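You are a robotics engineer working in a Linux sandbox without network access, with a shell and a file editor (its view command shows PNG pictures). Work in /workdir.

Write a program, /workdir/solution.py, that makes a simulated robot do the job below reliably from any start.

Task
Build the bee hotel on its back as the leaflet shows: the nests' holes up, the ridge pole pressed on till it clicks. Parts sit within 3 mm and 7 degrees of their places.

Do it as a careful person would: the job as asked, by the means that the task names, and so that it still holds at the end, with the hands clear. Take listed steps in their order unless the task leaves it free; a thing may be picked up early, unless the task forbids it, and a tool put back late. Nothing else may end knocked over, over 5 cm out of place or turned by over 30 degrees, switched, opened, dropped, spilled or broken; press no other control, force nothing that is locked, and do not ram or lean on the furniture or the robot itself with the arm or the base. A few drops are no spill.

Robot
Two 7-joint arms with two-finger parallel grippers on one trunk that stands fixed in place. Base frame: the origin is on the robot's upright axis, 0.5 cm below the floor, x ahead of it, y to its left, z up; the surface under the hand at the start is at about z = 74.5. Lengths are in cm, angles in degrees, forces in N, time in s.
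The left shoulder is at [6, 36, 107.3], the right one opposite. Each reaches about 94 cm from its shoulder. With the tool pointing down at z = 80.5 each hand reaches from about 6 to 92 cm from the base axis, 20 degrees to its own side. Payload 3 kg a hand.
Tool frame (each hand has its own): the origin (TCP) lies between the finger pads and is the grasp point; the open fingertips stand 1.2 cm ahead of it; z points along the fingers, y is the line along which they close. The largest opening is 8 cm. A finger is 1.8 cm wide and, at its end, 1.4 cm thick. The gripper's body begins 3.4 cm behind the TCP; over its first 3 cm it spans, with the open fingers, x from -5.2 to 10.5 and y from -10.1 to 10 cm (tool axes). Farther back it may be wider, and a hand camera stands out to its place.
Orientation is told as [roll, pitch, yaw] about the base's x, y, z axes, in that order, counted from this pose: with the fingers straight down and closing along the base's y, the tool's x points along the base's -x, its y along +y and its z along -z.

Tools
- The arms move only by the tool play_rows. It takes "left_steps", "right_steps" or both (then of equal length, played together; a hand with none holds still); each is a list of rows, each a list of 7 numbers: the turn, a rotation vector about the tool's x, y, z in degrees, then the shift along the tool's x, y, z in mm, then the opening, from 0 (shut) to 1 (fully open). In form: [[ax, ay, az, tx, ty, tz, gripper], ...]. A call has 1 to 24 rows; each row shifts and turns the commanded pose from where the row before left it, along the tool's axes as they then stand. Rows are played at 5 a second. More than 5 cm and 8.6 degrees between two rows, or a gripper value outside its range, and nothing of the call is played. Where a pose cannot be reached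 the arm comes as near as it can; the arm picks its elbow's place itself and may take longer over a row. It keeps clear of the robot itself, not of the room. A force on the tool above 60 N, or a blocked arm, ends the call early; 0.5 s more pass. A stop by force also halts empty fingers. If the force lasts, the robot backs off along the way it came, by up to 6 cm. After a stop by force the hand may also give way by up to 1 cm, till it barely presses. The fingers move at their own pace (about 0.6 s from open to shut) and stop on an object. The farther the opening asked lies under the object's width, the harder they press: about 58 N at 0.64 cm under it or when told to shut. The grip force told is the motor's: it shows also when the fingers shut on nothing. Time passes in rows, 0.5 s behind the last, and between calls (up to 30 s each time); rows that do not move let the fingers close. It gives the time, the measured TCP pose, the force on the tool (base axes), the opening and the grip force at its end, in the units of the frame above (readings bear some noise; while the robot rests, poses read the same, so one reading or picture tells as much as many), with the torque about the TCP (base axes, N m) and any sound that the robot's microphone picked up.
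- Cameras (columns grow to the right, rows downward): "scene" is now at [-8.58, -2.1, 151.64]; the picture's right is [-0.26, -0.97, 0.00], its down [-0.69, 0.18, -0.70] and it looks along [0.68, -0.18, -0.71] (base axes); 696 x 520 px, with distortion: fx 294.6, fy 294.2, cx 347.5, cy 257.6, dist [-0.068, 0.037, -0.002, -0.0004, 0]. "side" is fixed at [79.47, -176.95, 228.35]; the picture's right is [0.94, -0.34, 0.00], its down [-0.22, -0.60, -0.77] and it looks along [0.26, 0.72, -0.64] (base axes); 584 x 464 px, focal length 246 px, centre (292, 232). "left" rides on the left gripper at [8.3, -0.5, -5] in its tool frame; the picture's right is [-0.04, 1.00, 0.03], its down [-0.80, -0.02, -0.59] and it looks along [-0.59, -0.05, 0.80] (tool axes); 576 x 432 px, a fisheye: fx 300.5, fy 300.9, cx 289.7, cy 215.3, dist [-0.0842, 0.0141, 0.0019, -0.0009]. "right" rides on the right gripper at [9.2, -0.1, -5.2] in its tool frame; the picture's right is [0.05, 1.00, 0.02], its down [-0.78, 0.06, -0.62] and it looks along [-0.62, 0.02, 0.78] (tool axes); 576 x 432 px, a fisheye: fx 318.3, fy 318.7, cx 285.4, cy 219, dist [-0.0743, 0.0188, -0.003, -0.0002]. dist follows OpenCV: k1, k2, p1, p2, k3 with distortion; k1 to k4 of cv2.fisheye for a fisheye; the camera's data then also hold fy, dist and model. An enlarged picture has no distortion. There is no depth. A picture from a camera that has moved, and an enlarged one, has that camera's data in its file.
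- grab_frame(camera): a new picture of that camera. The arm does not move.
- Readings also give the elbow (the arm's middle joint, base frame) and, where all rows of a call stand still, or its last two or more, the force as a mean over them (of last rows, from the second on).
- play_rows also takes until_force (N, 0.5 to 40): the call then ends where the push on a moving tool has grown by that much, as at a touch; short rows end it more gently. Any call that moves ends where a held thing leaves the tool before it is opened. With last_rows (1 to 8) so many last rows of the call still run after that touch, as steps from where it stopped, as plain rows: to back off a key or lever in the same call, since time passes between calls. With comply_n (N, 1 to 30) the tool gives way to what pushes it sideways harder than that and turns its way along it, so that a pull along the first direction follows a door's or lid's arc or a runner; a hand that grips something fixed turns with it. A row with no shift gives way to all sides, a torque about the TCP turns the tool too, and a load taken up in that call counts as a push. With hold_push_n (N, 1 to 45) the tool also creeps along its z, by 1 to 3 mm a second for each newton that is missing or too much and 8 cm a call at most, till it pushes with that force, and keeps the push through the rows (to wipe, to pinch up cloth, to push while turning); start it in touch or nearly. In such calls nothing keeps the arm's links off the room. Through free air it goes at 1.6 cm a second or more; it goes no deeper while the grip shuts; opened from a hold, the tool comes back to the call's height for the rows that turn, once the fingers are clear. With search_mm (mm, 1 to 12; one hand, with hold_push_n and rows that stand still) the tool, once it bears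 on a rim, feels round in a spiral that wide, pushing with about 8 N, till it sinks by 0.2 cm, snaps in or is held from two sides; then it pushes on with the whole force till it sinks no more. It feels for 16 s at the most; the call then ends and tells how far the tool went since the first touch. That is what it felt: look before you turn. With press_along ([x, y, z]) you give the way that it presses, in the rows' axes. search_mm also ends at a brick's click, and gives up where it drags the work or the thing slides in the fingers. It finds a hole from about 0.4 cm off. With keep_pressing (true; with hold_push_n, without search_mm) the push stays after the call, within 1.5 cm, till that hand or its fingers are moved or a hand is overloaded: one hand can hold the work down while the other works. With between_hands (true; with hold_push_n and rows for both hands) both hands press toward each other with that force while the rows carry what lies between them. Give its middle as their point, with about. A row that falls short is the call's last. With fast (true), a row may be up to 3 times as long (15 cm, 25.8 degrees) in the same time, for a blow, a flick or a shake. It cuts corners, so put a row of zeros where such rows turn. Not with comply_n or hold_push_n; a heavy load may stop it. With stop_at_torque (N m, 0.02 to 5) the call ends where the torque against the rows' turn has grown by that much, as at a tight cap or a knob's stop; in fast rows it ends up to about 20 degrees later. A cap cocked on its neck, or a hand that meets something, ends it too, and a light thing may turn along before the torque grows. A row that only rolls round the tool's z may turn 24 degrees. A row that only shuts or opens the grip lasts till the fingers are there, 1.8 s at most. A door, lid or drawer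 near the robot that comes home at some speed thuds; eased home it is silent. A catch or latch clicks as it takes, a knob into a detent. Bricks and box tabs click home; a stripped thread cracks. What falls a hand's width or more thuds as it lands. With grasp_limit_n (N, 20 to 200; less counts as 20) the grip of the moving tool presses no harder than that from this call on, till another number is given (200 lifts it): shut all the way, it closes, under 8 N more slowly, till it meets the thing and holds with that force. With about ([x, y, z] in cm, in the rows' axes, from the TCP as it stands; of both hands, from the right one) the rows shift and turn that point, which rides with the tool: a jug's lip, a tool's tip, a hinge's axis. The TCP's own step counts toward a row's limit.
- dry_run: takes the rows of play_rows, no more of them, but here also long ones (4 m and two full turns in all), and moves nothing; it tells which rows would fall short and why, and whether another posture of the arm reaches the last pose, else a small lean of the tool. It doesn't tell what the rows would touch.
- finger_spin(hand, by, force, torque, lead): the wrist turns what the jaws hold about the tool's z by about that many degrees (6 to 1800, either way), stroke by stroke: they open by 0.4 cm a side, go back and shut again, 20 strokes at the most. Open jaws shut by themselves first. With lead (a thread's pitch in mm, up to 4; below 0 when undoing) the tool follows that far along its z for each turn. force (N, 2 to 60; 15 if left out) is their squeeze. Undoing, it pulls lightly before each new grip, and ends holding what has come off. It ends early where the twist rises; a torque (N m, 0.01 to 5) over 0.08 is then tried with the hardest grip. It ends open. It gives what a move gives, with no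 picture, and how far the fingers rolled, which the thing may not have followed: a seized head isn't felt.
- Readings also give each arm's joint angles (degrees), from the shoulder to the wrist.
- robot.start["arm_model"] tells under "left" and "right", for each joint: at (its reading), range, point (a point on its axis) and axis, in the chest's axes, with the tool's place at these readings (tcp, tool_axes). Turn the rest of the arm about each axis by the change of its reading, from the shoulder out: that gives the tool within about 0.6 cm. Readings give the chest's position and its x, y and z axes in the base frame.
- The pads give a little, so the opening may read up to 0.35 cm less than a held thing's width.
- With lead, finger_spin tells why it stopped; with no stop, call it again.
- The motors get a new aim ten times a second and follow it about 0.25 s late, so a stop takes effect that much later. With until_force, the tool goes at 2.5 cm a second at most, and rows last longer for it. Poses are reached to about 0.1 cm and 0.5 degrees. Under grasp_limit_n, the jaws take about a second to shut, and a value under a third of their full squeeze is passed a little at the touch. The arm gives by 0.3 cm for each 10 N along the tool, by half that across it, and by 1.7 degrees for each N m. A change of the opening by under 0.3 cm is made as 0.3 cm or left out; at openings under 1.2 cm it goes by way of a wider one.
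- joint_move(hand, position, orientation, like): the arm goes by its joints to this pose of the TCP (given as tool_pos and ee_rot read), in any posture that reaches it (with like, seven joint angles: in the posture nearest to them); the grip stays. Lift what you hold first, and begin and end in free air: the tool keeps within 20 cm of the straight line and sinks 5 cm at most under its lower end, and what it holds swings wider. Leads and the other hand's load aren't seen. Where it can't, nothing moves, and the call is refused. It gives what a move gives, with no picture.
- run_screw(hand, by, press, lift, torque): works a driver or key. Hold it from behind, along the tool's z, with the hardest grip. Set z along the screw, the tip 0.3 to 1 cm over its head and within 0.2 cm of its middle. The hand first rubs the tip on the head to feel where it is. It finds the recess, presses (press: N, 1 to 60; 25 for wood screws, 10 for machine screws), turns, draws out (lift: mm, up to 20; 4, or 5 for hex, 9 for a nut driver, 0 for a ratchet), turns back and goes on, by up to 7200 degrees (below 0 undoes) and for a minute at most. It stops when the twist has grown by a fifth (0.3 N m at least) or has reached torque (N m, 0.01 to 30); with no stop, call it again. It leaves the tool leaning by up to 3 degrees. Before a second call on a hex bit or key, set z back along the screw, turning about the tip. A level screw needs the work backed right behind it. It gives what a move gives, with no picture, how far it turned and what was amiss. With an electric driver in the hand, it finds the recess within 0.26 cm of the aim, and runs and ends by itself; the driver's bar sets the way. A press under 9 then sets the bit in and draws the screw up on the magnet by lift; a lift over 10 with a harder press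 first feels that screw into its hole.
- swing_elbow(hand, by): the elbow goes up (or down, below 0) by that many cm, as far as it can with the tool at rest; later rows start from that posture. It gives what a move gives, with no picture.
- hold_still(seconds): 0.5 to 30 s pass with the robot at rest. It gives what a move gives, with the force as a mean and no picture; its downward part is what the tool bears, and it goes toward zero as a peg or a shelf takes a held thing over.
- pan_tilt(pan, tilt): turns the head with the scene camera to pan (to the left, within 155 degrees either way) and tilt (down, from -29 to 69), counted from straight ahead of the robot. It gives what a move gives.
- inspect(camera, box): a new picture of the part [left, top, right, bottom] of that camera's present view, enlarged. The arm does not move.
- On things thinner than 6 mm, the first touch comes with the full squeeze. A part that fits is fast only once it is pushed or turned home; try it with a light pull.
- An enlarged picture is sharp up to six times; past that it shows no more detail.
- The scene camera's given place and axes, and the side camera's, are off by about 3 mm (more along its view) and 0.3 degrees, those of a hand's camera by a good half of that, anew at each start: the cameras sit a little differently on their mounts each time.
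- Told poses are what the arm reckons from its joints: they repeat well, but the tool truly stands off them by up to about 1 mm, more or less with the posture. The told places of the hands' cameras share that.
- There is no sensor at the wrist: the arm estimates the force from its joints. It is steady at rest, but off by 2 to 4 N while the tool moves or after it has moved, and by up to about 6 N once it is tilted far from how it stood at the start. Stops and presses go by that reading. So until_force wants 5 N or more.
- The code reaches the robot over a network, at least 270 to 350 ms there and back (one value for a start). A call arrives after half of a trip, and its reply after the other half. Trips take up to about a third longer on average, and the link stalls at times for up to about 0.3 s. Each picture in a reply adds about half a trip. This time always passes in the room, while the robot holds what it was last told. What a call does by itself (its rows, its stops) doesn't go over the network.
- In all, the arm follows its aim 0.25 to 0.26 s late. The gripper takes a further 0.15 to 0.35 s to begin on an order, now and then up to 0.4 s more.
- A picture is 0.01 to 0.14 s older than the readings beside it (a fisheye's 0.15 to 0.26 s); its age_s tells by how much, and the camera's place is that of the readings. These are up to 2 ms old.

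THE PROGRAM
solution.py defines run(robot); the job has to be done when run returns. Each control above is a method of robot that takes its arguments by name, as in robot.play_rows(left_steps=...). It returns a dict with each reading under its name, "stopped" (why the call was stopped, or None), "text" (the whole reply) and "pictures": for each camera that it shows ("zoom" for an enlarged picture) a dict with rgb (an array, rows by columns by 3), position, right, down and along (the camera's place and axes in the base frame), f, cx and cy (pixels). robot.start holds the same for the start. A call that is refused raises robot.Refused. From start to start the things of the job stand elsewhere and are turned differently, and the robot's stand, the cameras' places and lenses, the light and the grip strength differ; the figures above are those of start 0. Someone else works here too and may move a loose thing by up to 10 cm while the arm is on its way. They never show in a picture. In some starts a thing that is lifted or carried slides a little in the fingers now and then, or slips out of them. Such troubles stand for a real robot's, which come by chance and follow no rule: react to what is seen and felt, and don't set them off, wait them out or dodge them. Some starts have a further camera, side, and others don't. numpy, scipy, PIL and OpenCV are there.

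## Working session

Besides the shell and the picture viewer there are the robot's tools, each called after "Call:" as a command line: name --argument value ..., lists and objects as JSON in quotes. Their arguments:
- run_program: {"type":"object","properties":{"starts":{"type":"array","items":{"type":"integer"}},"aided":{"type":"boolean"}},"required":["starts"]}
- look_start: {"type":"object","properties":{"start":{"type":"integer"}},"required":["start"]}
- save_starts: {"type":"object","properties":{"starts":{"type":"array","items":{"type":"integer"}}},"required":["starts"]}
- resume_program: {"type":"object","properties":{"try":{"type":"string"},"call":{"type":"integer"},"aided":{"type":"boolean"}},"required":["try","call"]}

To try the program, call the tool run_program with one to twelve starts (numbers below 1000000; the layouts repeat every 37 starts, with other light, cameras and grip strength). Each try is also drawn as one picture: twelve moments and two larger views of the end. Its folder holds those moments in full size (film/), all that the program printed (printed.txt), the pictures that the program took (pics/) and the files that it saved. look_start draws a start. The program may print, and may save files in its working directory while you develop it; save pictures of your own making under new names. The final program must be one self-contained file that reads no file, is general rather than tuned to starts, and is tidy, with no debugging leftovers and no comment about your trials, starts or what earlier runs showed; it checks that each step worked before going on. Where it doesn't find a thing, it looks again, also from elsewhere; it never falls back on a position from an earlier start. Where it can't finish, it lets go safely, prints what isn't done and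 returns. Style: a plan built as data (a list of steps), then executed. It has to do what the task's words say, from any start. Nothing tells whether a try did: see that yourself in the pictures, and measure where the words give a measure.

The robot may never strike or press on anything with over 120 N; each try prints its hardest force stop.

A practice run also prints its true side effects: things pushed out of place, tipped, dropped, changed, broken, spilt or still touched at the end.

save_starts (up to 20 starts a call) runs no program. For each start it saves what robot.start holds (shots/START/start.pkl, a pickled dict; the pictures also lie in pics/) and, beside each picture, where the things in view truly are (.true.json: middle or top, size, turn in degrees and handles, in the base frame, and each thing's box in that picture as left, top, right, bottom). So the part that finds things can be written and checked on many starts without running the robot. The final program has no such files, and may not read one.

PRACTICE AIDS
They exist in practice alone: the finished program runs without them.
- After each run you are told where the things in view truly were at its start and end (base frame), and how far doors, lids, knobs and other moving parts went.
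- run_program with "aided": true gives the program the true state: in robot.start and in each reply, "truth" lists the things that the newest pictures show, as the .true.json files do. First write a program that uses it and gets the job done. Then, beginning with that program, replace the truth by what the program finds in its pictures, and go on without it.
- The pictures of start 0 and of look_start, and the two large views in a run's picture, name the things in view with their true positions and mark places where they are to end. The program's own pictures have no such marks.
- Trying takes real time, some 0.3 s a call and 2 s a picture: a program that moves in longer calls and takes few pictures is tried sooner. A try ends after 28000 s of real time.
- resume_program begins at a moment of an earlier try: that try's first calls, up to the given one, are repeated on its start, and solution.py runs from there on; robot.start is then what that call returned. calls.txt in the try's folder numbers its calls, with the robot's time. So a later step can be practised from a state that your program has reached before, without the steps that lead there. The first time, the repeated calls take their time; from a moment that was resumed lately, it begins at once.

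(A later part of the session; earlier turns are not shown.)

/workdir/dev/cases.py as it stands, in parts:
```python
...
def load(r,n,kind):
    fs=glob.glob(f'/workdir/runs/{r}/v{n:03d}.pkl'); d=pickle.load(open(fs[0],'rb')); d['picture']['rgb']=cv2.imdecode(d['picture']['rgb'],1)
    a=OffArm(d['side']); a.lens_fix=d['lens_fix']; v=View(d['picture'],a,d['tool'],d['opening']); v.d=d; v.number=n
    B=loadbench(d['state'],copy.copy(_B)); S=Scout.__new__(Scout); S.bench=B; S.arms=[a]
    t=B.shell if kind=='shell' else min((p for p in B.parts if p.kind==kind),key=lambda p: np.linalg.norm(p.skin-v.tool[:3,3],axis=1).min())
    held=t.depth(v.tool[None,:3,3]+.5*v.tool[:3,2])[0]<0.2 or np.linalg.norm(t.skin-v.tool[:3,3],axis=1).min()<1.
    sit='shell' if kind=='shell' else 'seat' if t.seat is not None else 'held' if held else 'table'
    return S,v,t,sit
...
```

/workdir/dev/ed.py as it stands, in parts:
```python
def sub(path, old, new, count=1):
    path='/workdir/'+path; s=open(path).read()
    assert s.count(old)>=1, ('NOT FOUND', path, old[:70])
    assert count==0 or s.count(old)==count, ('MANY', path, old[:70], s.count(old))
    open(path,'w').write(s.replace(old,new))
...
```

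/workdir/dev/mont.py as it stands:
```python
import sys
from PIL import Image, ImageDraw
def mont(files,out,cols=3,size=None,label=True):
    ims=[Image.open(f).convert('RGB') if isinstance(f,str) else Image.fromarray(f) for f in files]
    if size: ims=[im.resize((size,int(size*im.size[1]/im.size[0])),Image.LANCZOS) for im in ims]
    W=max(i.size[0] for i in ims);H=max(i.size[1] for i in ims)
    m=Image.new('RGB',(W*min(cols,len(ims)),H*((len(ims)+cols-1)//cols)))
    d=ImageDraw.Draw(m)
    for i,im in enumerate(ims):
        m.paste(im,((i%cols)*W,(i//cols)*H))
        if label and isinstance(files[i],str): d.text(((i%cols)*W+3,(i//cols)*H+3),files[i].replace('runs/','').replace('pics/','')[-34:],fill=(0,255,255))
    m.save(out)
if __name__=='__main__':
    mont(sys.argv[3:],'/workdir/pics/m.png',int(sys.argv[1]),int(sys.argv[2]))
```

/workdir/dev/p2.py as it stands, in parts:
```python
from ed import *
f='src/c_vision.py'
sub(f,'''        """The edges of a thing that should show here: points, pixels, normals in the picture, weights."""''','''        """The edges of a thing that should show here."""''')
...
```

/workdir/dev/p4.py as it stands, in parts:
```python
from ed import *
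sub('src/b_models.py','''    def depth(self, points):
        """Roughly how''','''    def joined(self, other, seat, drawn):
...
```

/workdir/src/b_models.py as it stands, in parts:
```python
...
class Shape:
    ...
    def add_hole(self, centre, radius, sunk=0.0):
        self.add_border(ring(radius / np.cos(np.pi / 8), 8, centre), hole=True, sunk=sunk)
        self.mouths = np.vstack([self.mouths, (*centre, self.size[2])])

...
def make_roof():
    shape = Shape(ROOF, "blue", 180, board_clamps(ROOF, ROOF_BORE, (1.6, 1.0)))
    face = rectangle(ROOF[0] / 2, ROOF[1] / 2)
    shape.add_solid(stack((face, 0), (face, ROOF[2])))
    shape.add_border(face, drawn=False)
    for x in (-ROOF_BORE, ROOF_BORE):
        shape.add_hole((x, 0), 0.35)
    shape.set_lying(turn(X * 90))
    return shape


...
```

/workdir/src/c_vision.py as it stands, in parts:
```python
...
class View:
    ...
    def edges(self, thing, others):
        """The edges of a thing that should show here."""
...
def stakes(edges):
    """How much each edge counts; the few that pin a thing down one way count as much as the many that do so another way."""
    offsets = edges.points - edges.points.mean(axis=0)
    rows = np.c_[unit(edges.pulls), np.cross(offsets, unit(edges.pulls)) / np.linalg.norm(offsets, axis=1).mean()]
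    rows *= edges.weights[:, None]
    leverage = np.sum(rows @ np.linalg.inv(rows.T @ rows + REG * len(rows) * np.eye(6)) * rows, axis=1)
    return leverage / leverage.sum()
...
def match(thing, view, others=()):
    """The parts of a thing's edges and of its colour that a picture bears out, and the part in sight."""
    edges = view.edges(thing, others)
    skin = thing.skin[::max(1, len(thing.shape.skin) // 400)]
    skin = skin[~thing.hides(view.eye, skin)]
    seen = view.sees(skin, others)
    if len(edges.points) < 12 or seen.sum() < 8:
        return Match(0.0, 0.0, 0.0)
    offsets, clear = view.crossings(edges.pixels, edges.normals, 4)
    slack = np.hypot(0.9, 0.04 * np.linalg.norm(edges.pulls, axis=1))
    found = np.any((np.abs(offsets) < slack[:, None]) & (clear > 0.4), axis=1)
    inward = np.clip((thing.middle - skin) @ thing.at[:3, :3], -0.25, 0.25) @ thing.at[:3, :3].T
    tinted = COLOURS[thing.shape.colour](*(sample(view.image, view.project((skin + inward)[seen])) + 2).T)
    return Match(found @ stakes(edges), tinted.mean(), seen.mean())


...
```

View /workdir/pics/m.png

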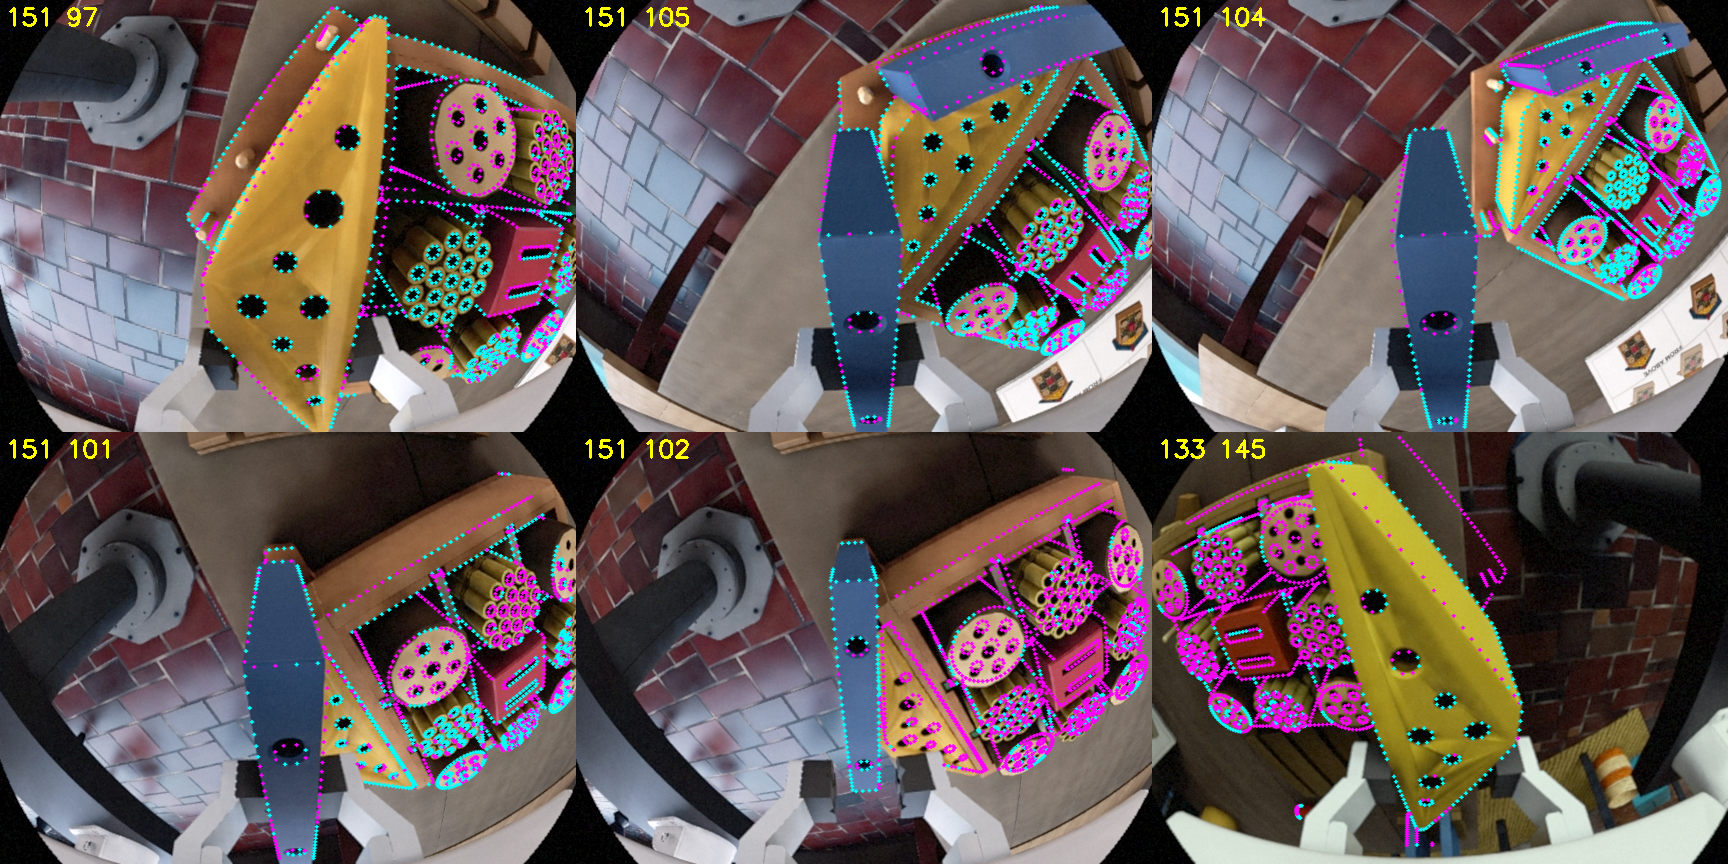

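```bash
cd /workdir/dev && python - <<'E'
from ed import *
f='src/c_vision.py'
sub(f,'''    if len(edges.points) < 12 or seen.sum() < 8:''','''    if len(edges.points) < 12 or not seen.any():''')
sub(f,'rows *= edges.weights[:, None]','rows *= np.sqrt(edges.weights)[:, None]')
sub(f,'len(thing.shape.skin) // 400)]','len(thing.shape.skin) // 700)]')
sub('src/b_models.py','''        shape.add_hole((x, 0), 0.35)''','''        shape.add_hole((x, 0), 0.35, sunk=0.12)''')
E
for R in 0.005 10; do (REG=$R python t24.py roof,pole 2 > /tmp/a$R.txt;  REG=$R python t24.py cane 6 | tail -2 >> /tmp/a$R.txt; REG=$R python t25.py hotel 1 13 >> /tmp/a$R.txt ) & done; wait; cat /tmp/a0.005.txt /tmp/a10.txt
```

```text
131 132 roof b [-0.08 -0.01  0.01 -0.1   0.03  0.22] [0.91 1.   1.  ] [0.03 0.04 0.03 0.04]
131 136 roof b [ 0.    0.01  0.03  0.02 -0.04  0.41] [0.93 1.   0.99] [0.01 0.01 0.01 0.01]
131 141 ridge  [-0.04  0.   -0.06 -0.01 -0.24  0.21] [0.78 0.97 0.93] [0.1  0.18 0.06 0.  ]
131 144 ridge  [-0.47  0.    0.08  0.01  4.6   0.9 ] [0.71 0.79 0.79] [0.03 0.03 0.03 0.02]
150 124 roof b [-0.   -0.01  0.04 -0.05  0.33  0.02] [0.98 0.99 1.  ] [0.01 0.   0.   0.01]
150 128 roof b [ 0.01  0.04 -0.02  0.02  0.02 -0.09] [0.92 1.   1.  ] [0.01 0.01 0.01 0.01]
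150 134 ridge  [-0.05  0.   -0.03  0.01 -0.07 -0.08] [0.83 1.   0.45] [0.07 0.05 0.28 0.08]
150 138 ridge  [-0.14 -0.01 -0.02  0.09 -0.44  0.04] [0.73 1.   0.98] [0.14 0.05 0.03 0.07]
151 29 ridge  [ 0.09 -0.23 -0.16  0.01  0.17 -0.32] [0.76 0.98 0.86] [0.01 0.08 0.02 0.15]
151 101 roof b [ 0.04 -0.03  0.02 -0.04 -0.1   0.04] [0.93 1.   0.92] [0.03 0.03 0.03 0.03]
151 105 roof b [-0.07  0.01  0.02 -0.09  0.07  0.12] [0.93 1.   0.92] [0.1 0.1 0.1 0.1]
151 107 roof b [ 0.01  0.01 -0.02 -0.09  0.03 -0.07] [0.88 1.   0.9 ] [0.06 0.02 0.06 0.05]
151 114 ridge  [-0.03  0.02 -0.05 -0.04 -0.22  0.14] [0.72 1.   0.97] [0.1  0.06 0.06 0.09]
roof board 28 median 0.03  >.15: 0.00  >.3: 0.00 lost 0.00
ridge pole 24 median 0.06  >.15: 0.12  >.3: 0.00 lost 0.00
36.871371269226074
cane bundle 40 median 0.03  >.15: 0.05  >.3: 0.00 lost 0.00
21.557936906814575
131 136 15 [ 0.04 -0.08  0.02  0.04] [0.59 0.99 0.77] 529 [0.04 0.11]
131 138 16 [-0.03 -0.02  0.03  0.04] [0.54 1.   0.79] 576 [0.02 0.02]
133 110 13 [-0.    0.02  0.03  0.21] [0.58 0.91 0.19] 229 [0.03 0.04]
014_start133 145 13 LOST
014_start133 157 13 LOST
133 158 13 [ 0.03  1.02 -0.01  0.02] [0.43 0.94 0.4 ] 253 [0. 0.]
150 127 15 [ 0.02 -0.25 -0.03  0.2 ] [0.7  0.96 0.97] 630 [0.01 0.02]
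150 138 16 [-0.04  0.01  0.02  0.04] [0.59 0.9  1.  ] 696 [0.02 0.02]
150 139 16 [ 0.03 -0.02  0.02 -0.05] [0.59 0.89 0.92] 518 [0.02 0.01]
150 140 17 [-0.07 -0.06  0.02 -0.05] [0.57 0.88 0.99] 736 [0.01 0.01]
151 102 15 [-0.17  0.45  0.08 -0.89] [0.62 0.94 0.96] 521 [0.01 0.05]
151 106 15 [-0.8  -0.6  -0.02  2.87] [0.64 0.95 0.87] 632 [0.08 0.08]
151 107 15 [-0.03  0.01  0.05  0.11] [0.6  0.96 0.7 ] 391 [0.01 0.09]
151 108 16 [-0.01 -0.1   0.02  0.69] [0.6  0.95 0.89] 544 [0.01 0.01]
151 114 16 [-0.04 -0.02  0.05 -0.08] [0.54 0.91 0.86] 676 [0.01 0.11]
151 115 16 [-0.04  0.03  0.07  0.21] [0.6  0.9  0.74] 479 [0.01 0.04]
151 116 17 [-0.02 -0.04  0.09 -0.05] [0.57 0.9  0.85] 695 [0.02 0.01]
hotel 90 median 0.02  >.08: 0.03  >.3: 0.00 lost 0.00 [0.43 0.58 0.65 0.73] 192.96051025390625
131 132 roof b [-0.08 -0.01  0.01 -0.1   0.02  0.22] [0.86 1.   1.  ] [0.04 0.04 0.04 0.04]
131 136 roof b [ 0.    0.01  0.03  0.02 -0.04  0.4 ] [0.9  1.   0.99] [0.02 0.01 0.01 0.01]
131 141 ridge  [-0.03  0.   -0.06 -0.01 -0.24  0.21] [0.81 0.97 0.93] [0.09 0.01 0.04 0.  ]
131 144 ridge  [ 0.    0.01  0.02 -0.04 -0.04  0.12] [0.75 0.89 0.78] [0.07 0.13 0.13 0.14]
150 124 roof b [-0.01 -0.01  0.04 -0.02  0.16  0.05] [0.93 0.99 1.  ] [0.04 0.04 0.03 0.04]
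150 128 roof b [ 0.01  0.04 -0.02  0.02  0.02 -0.09] [0.91 1.   1.  ] [0.17 0.01 0.01 0.01]
150 134 ridge  [-0.05  0.   -0.03  0.01 -0.07 -0.08] [0.91 1.   0.45] [0.08 0.05 0.28 0.08]
150 138 ridge  [-0.14 -0.01 -0.02  0.09 -0.45  0.04] [0.82 1.   0.98] [0.14 0.05 0.03 0.07]
151 29 ridge  [ 0.09 -0.23 -0.16  0.01  0.17 -0.32] [0.82 0.98 0.86] [0.01 0.03 0.02 0.16]
151 101 roof b [ 0.04 -0.03  0.02 -0.04 -0.11  0.04] [0.93 1.   0.92] [0.03 0.04 0.03 0.03]
151 105 roof b [-0.07  0.01  0.02 -0.1   0.07  0.12] [0.94 1.   0.92] [0.1  0.1  0.1  0.12]
151 107 roof b [ 0.01  0.01 -0.02 -0.1   0.04 -0.08] [0.9  1.   0.91] [0.02 0.02 0.03 0.02]
151 114 ridge  [-0.03  0.02 -0.05 -0.03 -0.21  0.14] [0.8  1.   0.97] [0.1  0.06 0.06 0.08]
roof board 28 median 0.03  >.15: 0.04  >.3: 0.00 lost 0.00
ridge pole 24 median 0.07  >.15: 0.08  >.3: 0.00 lost 0.00
30.31333088874817
cane bundle 40 median 0.04  >.15: 0.05  >.3: 0.00 lost 0.00
25.61331009864807
131 134 15 [-0.03 -0.06 -0.08 -0.14] [0.57 0.96 0.97] 724 [0.01 0.01]
131 136 15 [ 0.04 -0.08  0.02  0.04] [0.6  0.99 0.77] 529 [0.03 0.1 ]
131 138 16 [-0.03 -0.02  0.03  0.04] [0.51 1.   0.79] 576 [0.02 0.02]
133 107 13 [-0.    0.04 -0.02  0.02] [0.59 0.88 0.8 ] 497 [0.02 0.01]
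133 110 13 [-0.    0.02  0.03  0.21] [0.58 0.91 0.19] 229 [0.03 0.05]
014_start133 145 13 LOST
014_start133 157 13 LOST
014_start133 158 13 LOST
150 127 15 [ 0.02 -0.25 -0.03  0.19] [0.69 0.96 0.97] 630 [0.04 0.03]
150 138 16 [-0.04  0.01  0.02  0.03] [0.6 0.9 1. ] 696 [0.03 0.04]
150 140 17 [-0.07 -0.06  0.02 -0.04] [0.58 0.88 0.99] 736 [0.01 0.01]
151 102 15 [-0.17  0.45  0.08 -0.89] [0.62 0.94 0.96] 521 [0.01 0.01]
151 104 15 [ 0.    0.03  0.02 -0.04] [0.61 0.9  1.  ] 704 [0.04 0.11]
151 106 15 [-0.84 -0.6   0.03  2.99] [0.7  0.95 0.87] 631 [0. 0.]
151 108 16 [-0.01 -0.1   0.02  0.7 ] [0.56 0.95 0.89] 544 [0.01 0.04]
151 114 16 [-0.05 -0.01  0.06 -0.07] [0.53 0.91 0.86] 677 [0.06 0.02]
151 115 16 [-0.02  0.01  0.05  0.13] [0.56 0.9  0.74] 481 [0.04 0.09]
151 116 17 [-0.02 -0.04  0.09 -0.05] [0.57 0.9  0.85] 695 [0.01 0.01]
hotel 88 median 0.02  >.08: 0.03  >.3: 0.00 lost 0.00 [0.51 0.57 0.64 0.74] 192.90127325057983
```

```bash
cd /workdir/dev && cat > t26.py <<'E'
from lib import *
for r in sys.argv[1:]:
    last=None
    for f in sorted(glob.glob(f'/workdir/runs/{r}/v*.pkl'))[:125]:
        d=pickle.load(open(f,'rb')); j=d['joints']; T=d['tool']
        if last is None or np.abs(j-last).max()>25: print(r[-3:],f[-7:-4],d['side'][0],np.round(T[:3,3]),'tilt %2.0f'%np.degrees(np.arccos(-T[2,2])),np.round(j).astype(int))
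        last=j
E
python t26.py 017_start153 | awk '$2<100'; python t26.py 017_start158 | tail -12; python - <<'E'
import pickle
s=pickle.load(open('/workdir/shots/153/start.pkl','rb'))
for h in('left','right'): print([j['range'] for j in s['arm_model'][h]['joints']] if 'joints' in s['arm_model'][h] else s['arm_model'][h])
E
grep -h "hold_push_n': \(15\|30\)" ../runs/01[0-7]*/log.txt | cut -c1-230 | head -20
```

```text
153 000 l [ 58.  21. 101.] tilt  0 [ 10   3   6 124   0  53  16]
153 002 l [ 49.  58. 117.] tilt  0 [ -8 -15 -17 119  -4  75 -23]
153 003 l [ 68.  48. 117.] tilt  0 [ -2  13 -11  87   2  80 -12]
153 004 l [ 49.  35. 117.] tilt  0 [  5 -24  -3 128  -1  75   2]
153 006 l [ 68.  16. 117.] tilt  0 [13 17  6 81 -2 82 19]
153 007 l [ 49.  12. 117.] tilt  0 [ 17 -13  11 118   2  75  27]
153 009 r [ 49. -58. 117.] tilt  0 [ -5 -15 -20 120  -5  75 -23]
153 010 r [ 68. -48. 117.] tilt  0 [  1  13 -13  87   4  80 -13]
153 011 r [ 49. -35. 117.] tilt  0 [  7 -24  -5 128  -2  75   3]
153 013 r [ 68. -16. 117.] tilt  0 [14 17  4 82 -1 81 18]
153 014 r [ 49. -12. 117.] tilt  0 [ 19 -13   9 118   2  75  27]
153 016 l [ 60.   7. 105.] tilt  6 [ 27   9   2 111  -1  54   1]
153 017 l [64.  5. 91.] tilt 24 [ 29  24  -1 121   1  11   0]
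153 018 l [64.  3. 92.] tilt 22 [ 59  29 -28 112  -8  28  58]
153 019 l [67.  5. 93.] tilt  0 [ 47  35 -24  93  16  56  79]
153 020 l [65.  6. 92.] tilt 22 [ 15  26  10 112  24  31 -69]
153 021 l [67.  5. 93.] tilt 12 [  13   34   14   91    5   58 -106]
153 022 l [65.  5. 92.] tilt  0 [   8   32   23   99  -15   52 -171]
153 024 l [63. -3. 84.] tilt  0 [41 42 -7 93  7 46 19]
153 027 r [58.  1. 91.] tilt 24 [ 35  22   1 124   1  10  -1]
153 028 r [57.  4. 91.] tilt 23 [ 69  26 -30 117 -11  26  61]
153 029 r [61.  3. 93.] tilt  0 [ 56  32 -24  97  16  54  80]
153 030 r [60.  0. 92.] tilt 22 [ 23  24   9 114  27  30 -72]
153 031 r [62.  3. 93.] tilt 12 [  22   35   12   91    5   58 -107]
153 032 r [59.  4. 92.] tilt  0 [  18   32   22  100  -14   52 -171]
153 034 l [60. 23. 84.] tilt 12 [ 46  27 -29 124   2  37 -70]
153 042 r [56. 22. 83.] tilt  0 [ 26  64  40  64 -39  64 -27]
153 043 r [58.  2. 87.] tilt  0 [ -12   48   56  103  -48   56 -104]
153 046 l [63. 22. 83.] tilt  0 [ 36  30 -23 118  19  36 -86]
153 047 l [59.  6. 88.] tilt  0 [ 64  31 -36 114  26  43   0]
153 050 r [ 59. -23.  84.] tilt  0 [-40  35  53 126 -45  41  72]
153 051 r [59.  4. 90.] tilt  0 [-18  65  74  96 -65  72 -96]
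153 055 l [ 49.  58. 117.] tilt  0 [ 46 -34 -59 118 -29  82  -4]
153 056 l [ 68.  48. 117.] tilt  0 [ 114  -28 -109   86  -26   85    5]
153 057 l [ 49.  35. 117.] tilt  0 [ 59 -36 -46 127 -26  81  24]
153 058 l [ 68.  16. 117.] tilt  0 [ 61  26 -57  80  22  85   5]
153 059 l [ 49.  12. 117.] tilt  0 [ 85 -20 -48 118 -15  77  42]
153 060 r [ 49. -58. 117.] tilt  0 [-122   46  117  117  -40   89    5]
153 061 r [ 68. -48. 117.] tilt  0 [-70  37  81  85 -36  89  10]
153 062 r [ 49. -35. 117.] tilt  0 [-111   43  129  126  -32   85   30]
153 063 r [ 68. -16. 117.] tilt  0 [-31  31  66  80 -28  86  34]
153 064 r [ 49. -12. 117.] tilt  0 [-83  26 123 117 -22  79  47]
153 065 r [ 76. -13.  85.] tilt  0 [ -20   68   60   75  -60   70 -103]
153 066 r [58. -1. 90.] tilt  0 [-18  45  60 107 -47  57  15]
153 069 l [ 49.  58. 117.] tilt  0 [ 64 -56 -63 116 -47  96  11]
153 070 l [ 68.  48. 117.] tilt  0 [110 -46 -90  84 -46  94  16]
153 071 l [ 49.  35. 117.] tilt  0 [ 77 -51 -54 125 -39  90  36]
153 072 l [ 68.  16. 117.] tilt  0 [ 146  -38 -104   79  -36   90   38]
153 073 l [ 49.  12. 117.] tilt  0 [106 -34 -62 116 -30  82  53]
153 074 r [ 49. -58. 117.] tilt  0 [-121   48  117  116  -42   91    7]
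153 075 r [ 68. -48. 117.] tilt  0 [-70  39  83  85 -38  90  12]
153 076 r [ 49. -35. 117.] tilt  0 [-110   45  128  126  -34   86   31]
153 077 r [ 68. -16. 117.] tilt  0 [-31  32  68  80 -30  87  35]
153 078 r [ 49. -12. 117.] tilt  0 [-82  27 122 117 -24  79  48]
153 079 r [58. -0. 87.] tilt  0 [-14  45  54 108 -46  52  15]
153 080 l [ 49.  58. 117.] tilt  0 [ 71 -66 -61 115 -55 103  16]
153 081 l [ 68.  48. 117.] tilt  0 [111 -55 -82  83 -55 100  19]
153 082 l [ 49.  35. 117.] tilt  0 [ 85 -60 -55 124 -46  97  42]
153 083 l [ 68.  16. 117.] tilt  0 [144 -46 -95  78 -46  95  42]
153 084 l [ 49.  12. 117.] tilt  0 [115 -44 -64 115 -39  88  60]
153 085 r [ 49. -58. 117.] tilt  0 [-123   45  117  117  -39   88    4]
153 086 r [ 68. -48. 117.] tilt  0 [-69  36  81  85 -36  88  10]
153 087 r [ 49. -35. 117.] tilt  0 [-112   43  130  126  -32   85   29]
153 088 r [ 68. -16. 117.] tilt  0 [-30  30  64  80 -27  86  33]
153 089 r [ 49. -12. 117.] tilt  0 [-86  24 125 117 -20  78  46]
153 090 r [58. -1. 87.] tilt  1 [-105  -39  136  109   37   47  -36]
153 091 r [ 86. -27.  85.] tilt 12 [-147  -67  134   64   54   56  -38]
153 092 r [63.  3. 89.] tilt 12 [-119  -48  140   84   42   70 -142]
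153 095 r [ 60. -40.  85.] tilt  0 [-126  -36  124  126   46   42 -159]
153 096 r [59.  9. 89.] tilt  0 [-95 -58 119  89  54  66 -36]
153 099 r [ 58. -48.  85.] tilt  0 [-130  -40  118  126   52   46 -147]
158 061 r [62. -7. 91.] tilt  0 [-102  -43  122  106   44   57  -66]
158 064 r [ 84. -42.  85.] tilt  0 [-157  -73  123   56   56   74  -23]
158 065 r [ 57. -11.  91.] tilt  0 [-86 -46 107 120  55  58  -1]
158 068 r [ 68. -56.  86.] tilt  0 [-152  -50  126  102   49   54 -135]
158 069 r [ 61. -16.  90.] tilt  0 [-98 -44 112 116  51  57 -80]
158 073 r [ 56. -16.  90.] tilt  0 [-86 -44 105 125  54  56 -51]
158 076 r [ 52. -30.  85.] tilt  0 [-104  -25  117  142   42   34 -159]
158 077 r [ 66. -17.  90.] tilt  0 [-112  -41  124  107   42   55 -136]
158 081 r [67. -7. 91.] tilt  1 [-105  -57  115   94   56   67  -42]
158 084 r [ 51. -37.  85.] tilt  0 [-107  -27  111  144   48   35 -159]
158 085 r [57. -6. 90.] tilt  0 [ -93  -39  118  115   44   53 -125]
158 088 l [88. 12. 83.] tilt 25 [ 164  -92 -102   51  -80   55 -100]
{'at': [10.16, 3.07, 5.48, 124.04, -0.37, 53.03, 15.83], 'range': [[-164.0, 164.0], [-99.0, 99.0], [-164.0, 164.0], [6.0, 174.0], [-164.0, 164.0], [-33.0, 179.0], [-209.0, 119.0]], 'point': [[6.0, 36.0, 0.0], [6.0, 36.0, 0.0], [7.67, 35.7, 31.55], [15.6, 33.48, 31.11], [49.86, 23.8, 14.53], [49.86, 23.8, 14.53], [58.31, 21.41, 3.82]], 'axis': [[0.0, 0.0, -1.0], [0.1764, 0.9843, 0.0], [-0.0527, 0.0094, -0.9986], [0.2695, 0.963, -0.0051], [-0.7673, 0.2179, 0.6032], [0.2732, 0.962, 0.0], [0.0021, -0.0006, 1.0]], 'slides': [False, False, False, False, False, False, False], 'tcp': [58.29, 21.41, -6.18], 'tool_axes': [[-1.0, 0.0003, 0.0021], [0.0003, 1.0, 0.0006], [-0.0021, 0.0006, -1.0]]}
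{'at': [6.5, -11.89, 4.95, 134.45, 1.09, 57.36, 10.73], 'range': [[-164.0, 164.0], [-99.0, 99.0], [-164.0, 164.0], [6.0, 174.0], [-164.0, 164.0], [-33.0, 179.0], [-209.0, 119.0]], 'point': [[6.0, -36.0, 0.0], [6.0, -36.0, 0.0], [-0.47, -36.74, 30.92], [7.44, -35.12, 32.62], [43.56, -28.12, 18.88], [43.56, -28.12, 18.88], [52.22, -26.5, 8.19]], 'axis': [[0.0, 0.0, 1.0], [-0.1132, 0.9936, 0.0], [-0.2048, -0.0233, 0.9785], [-0.1966, 0.9803, -0.0178], [0.8279, 0.1563, -0.5387], [-0.1866, 0.9824, -0.0017], [0.0011, -0.0015, -1.0]], 'slides': [False, False, False, False, False, False, False], 'tcp': [52.23, -26.51, -1.81], 'tool_axes': [[-1.0, -0.0004, -0.0011], [-0.0004, 1.0, -0.0015], [0.0011, -0.0015, -1.0]]}
[ 302| 330]     play l 5 {'hold_push_n': 15, 'search_mm': 2} (67.55 2.45 78.42|yaw -97.1 tilt 1.0) F [1.  0.3 1.7] open 0.55 stopped in row 8 (left hand): it sank and bears again, or is held from two sides; the commanded pose is n
[ 686| 502]     play l 5 {'hold_push_n': 15, 'search_mm': 2} (64.54 0.44 79.88|yaw -29.8 tilt 0.3) F [-2.5  5.3  9. ] open 0.44  {'the left tool went since the first touch': [-0.23, -0.02, -0.07]}
[ 721| 520]     play l 5 {'hold_push_n': 30, 'search_mm': 2} (64.31 0.46 79.82|yaw -30.8 tilt 0.1) F [-1.6 -0.6  8.5] open 0.44  {'the left tool went since the first touch': [-0.21, 0.01, -0.05]}
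[1544|1295]     play r 5 {'hold_push_n': 15, 'search_mm': 2} (74.03 -7.86 83.82|yaw 57.5 tilt 12.2) F [ 1.5 -1.5  7.9] open 1.92  {'the right tool went since the first touch': [-0.08, 0.0, -0.01]}
[1585|1312]     play r 5 {'hold_push_n': 30, 'search_mm': 2} (73.99 -7.86 83.83|yaw 57.7 tilt 12.0) F [ 3.1 -3.5  7.1] open 1.92  {'the right tool went since the first touch': [-0.04, 0.0, 0.01]}
[ 393| 236]     play r 5 {'hold_push_n': 15, 'search_mm': 2} (70.42 -27.54 81.57|yaw 101.8 tilt 8.7) F [4.  0.5 6.4] open 0.55  {'the right tool went since the first touch': [-0.16, -0.13, -0.02]}
[ 422| 253]     play r 5 {'hold_push_n': 30, 'search_mm': 2} (70.31 -27.45 81.60|yaw 101.1 tilt 8.9) F [-0.7 -4.4  7.5] open 0.55  {'the right tool went since the first touch': [-0.12, 0.09, 0.02]}
[ 505| 310]     play r 5 {'hold_push_n': 15, 'search_mm': 2} (70.27 -27.79 81.64|yaw 100.0 tilt 2.7) F [-0.6 -1.3  7.2] open 0.55  {'the right tool went since the first touch': [-0.06, -0.14, -0.4]}
[ 532| 328]     play r 5 {'hold_push_n': 30, 'search_mm': 2} (70.12 -27.84 81.63|yaw 99.9 tilt 2.9) F [-0.1  2.9  5.8] open 0.55  {'the right tool went since the first touch': [-0.15, -0.06, 0.0]}
[ 588| 364]     play r 5 {'hold_push_n': 15, 'search_mm': 2} (70.08 -27.17 81.74|yaw 98.6 tilt 8.1) F [-1.1  0.8  7.1] open 0.55  {'the right tool went since the first touch': [0.08, 0.16, -0.07]}
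[ 621| 381]     play r 5 {'hold_push_n': 30, 'search_mm': 2} (69.99 -27.21 81.73|yaw 99.5 tilt 8.2) F [3.7 3.2 6.8] open 0.55  {'the right tool went since the first touch': [-0.09, -0.07, 0.0]}
[ 718| 444]     play r 5 {'hold_push_n': 15, 'search_mm': 2} (69.79 -26.83 81.92|yaw 98.7 tilt 18.4) F [2.9 0.  7.6] open 0.55  {'the right tool went since the first touch': [-0.14, -0.07, 0.01]}
[ 747| 461]     play r 5 {'hold_push_n': 30, 'search_mm': 2} (69.71 -26.82 81.91|yaw 96.9 tilt 18.4) F [-1.3 -2.  10. ] open 0.55  {'the right tool went since the first touch': [-0.06, 0.03, 0.01]}
[ 653| 463]     play r 5 {'hold_push_n': 15, 'search_mm': 2} (64.72 -7.89 82.47|yaw 15.2 tilt 5.3) F [0.3 3.5 7. ] open 0.65  {'the right tool went since the first touch': [0.07, -0.18, -0.17]}
[ 691| 480]     play r 5 {'hold_push_n': 30, 'search_mm': 2} (64.58 -7.62 82.41|yaw 15.5 tilt 5.4) F [ 0.6 -0.5  6.7] open 0.65  {'the right tool went since the first touch': [-0.12, 0.22, -0.02]}
```

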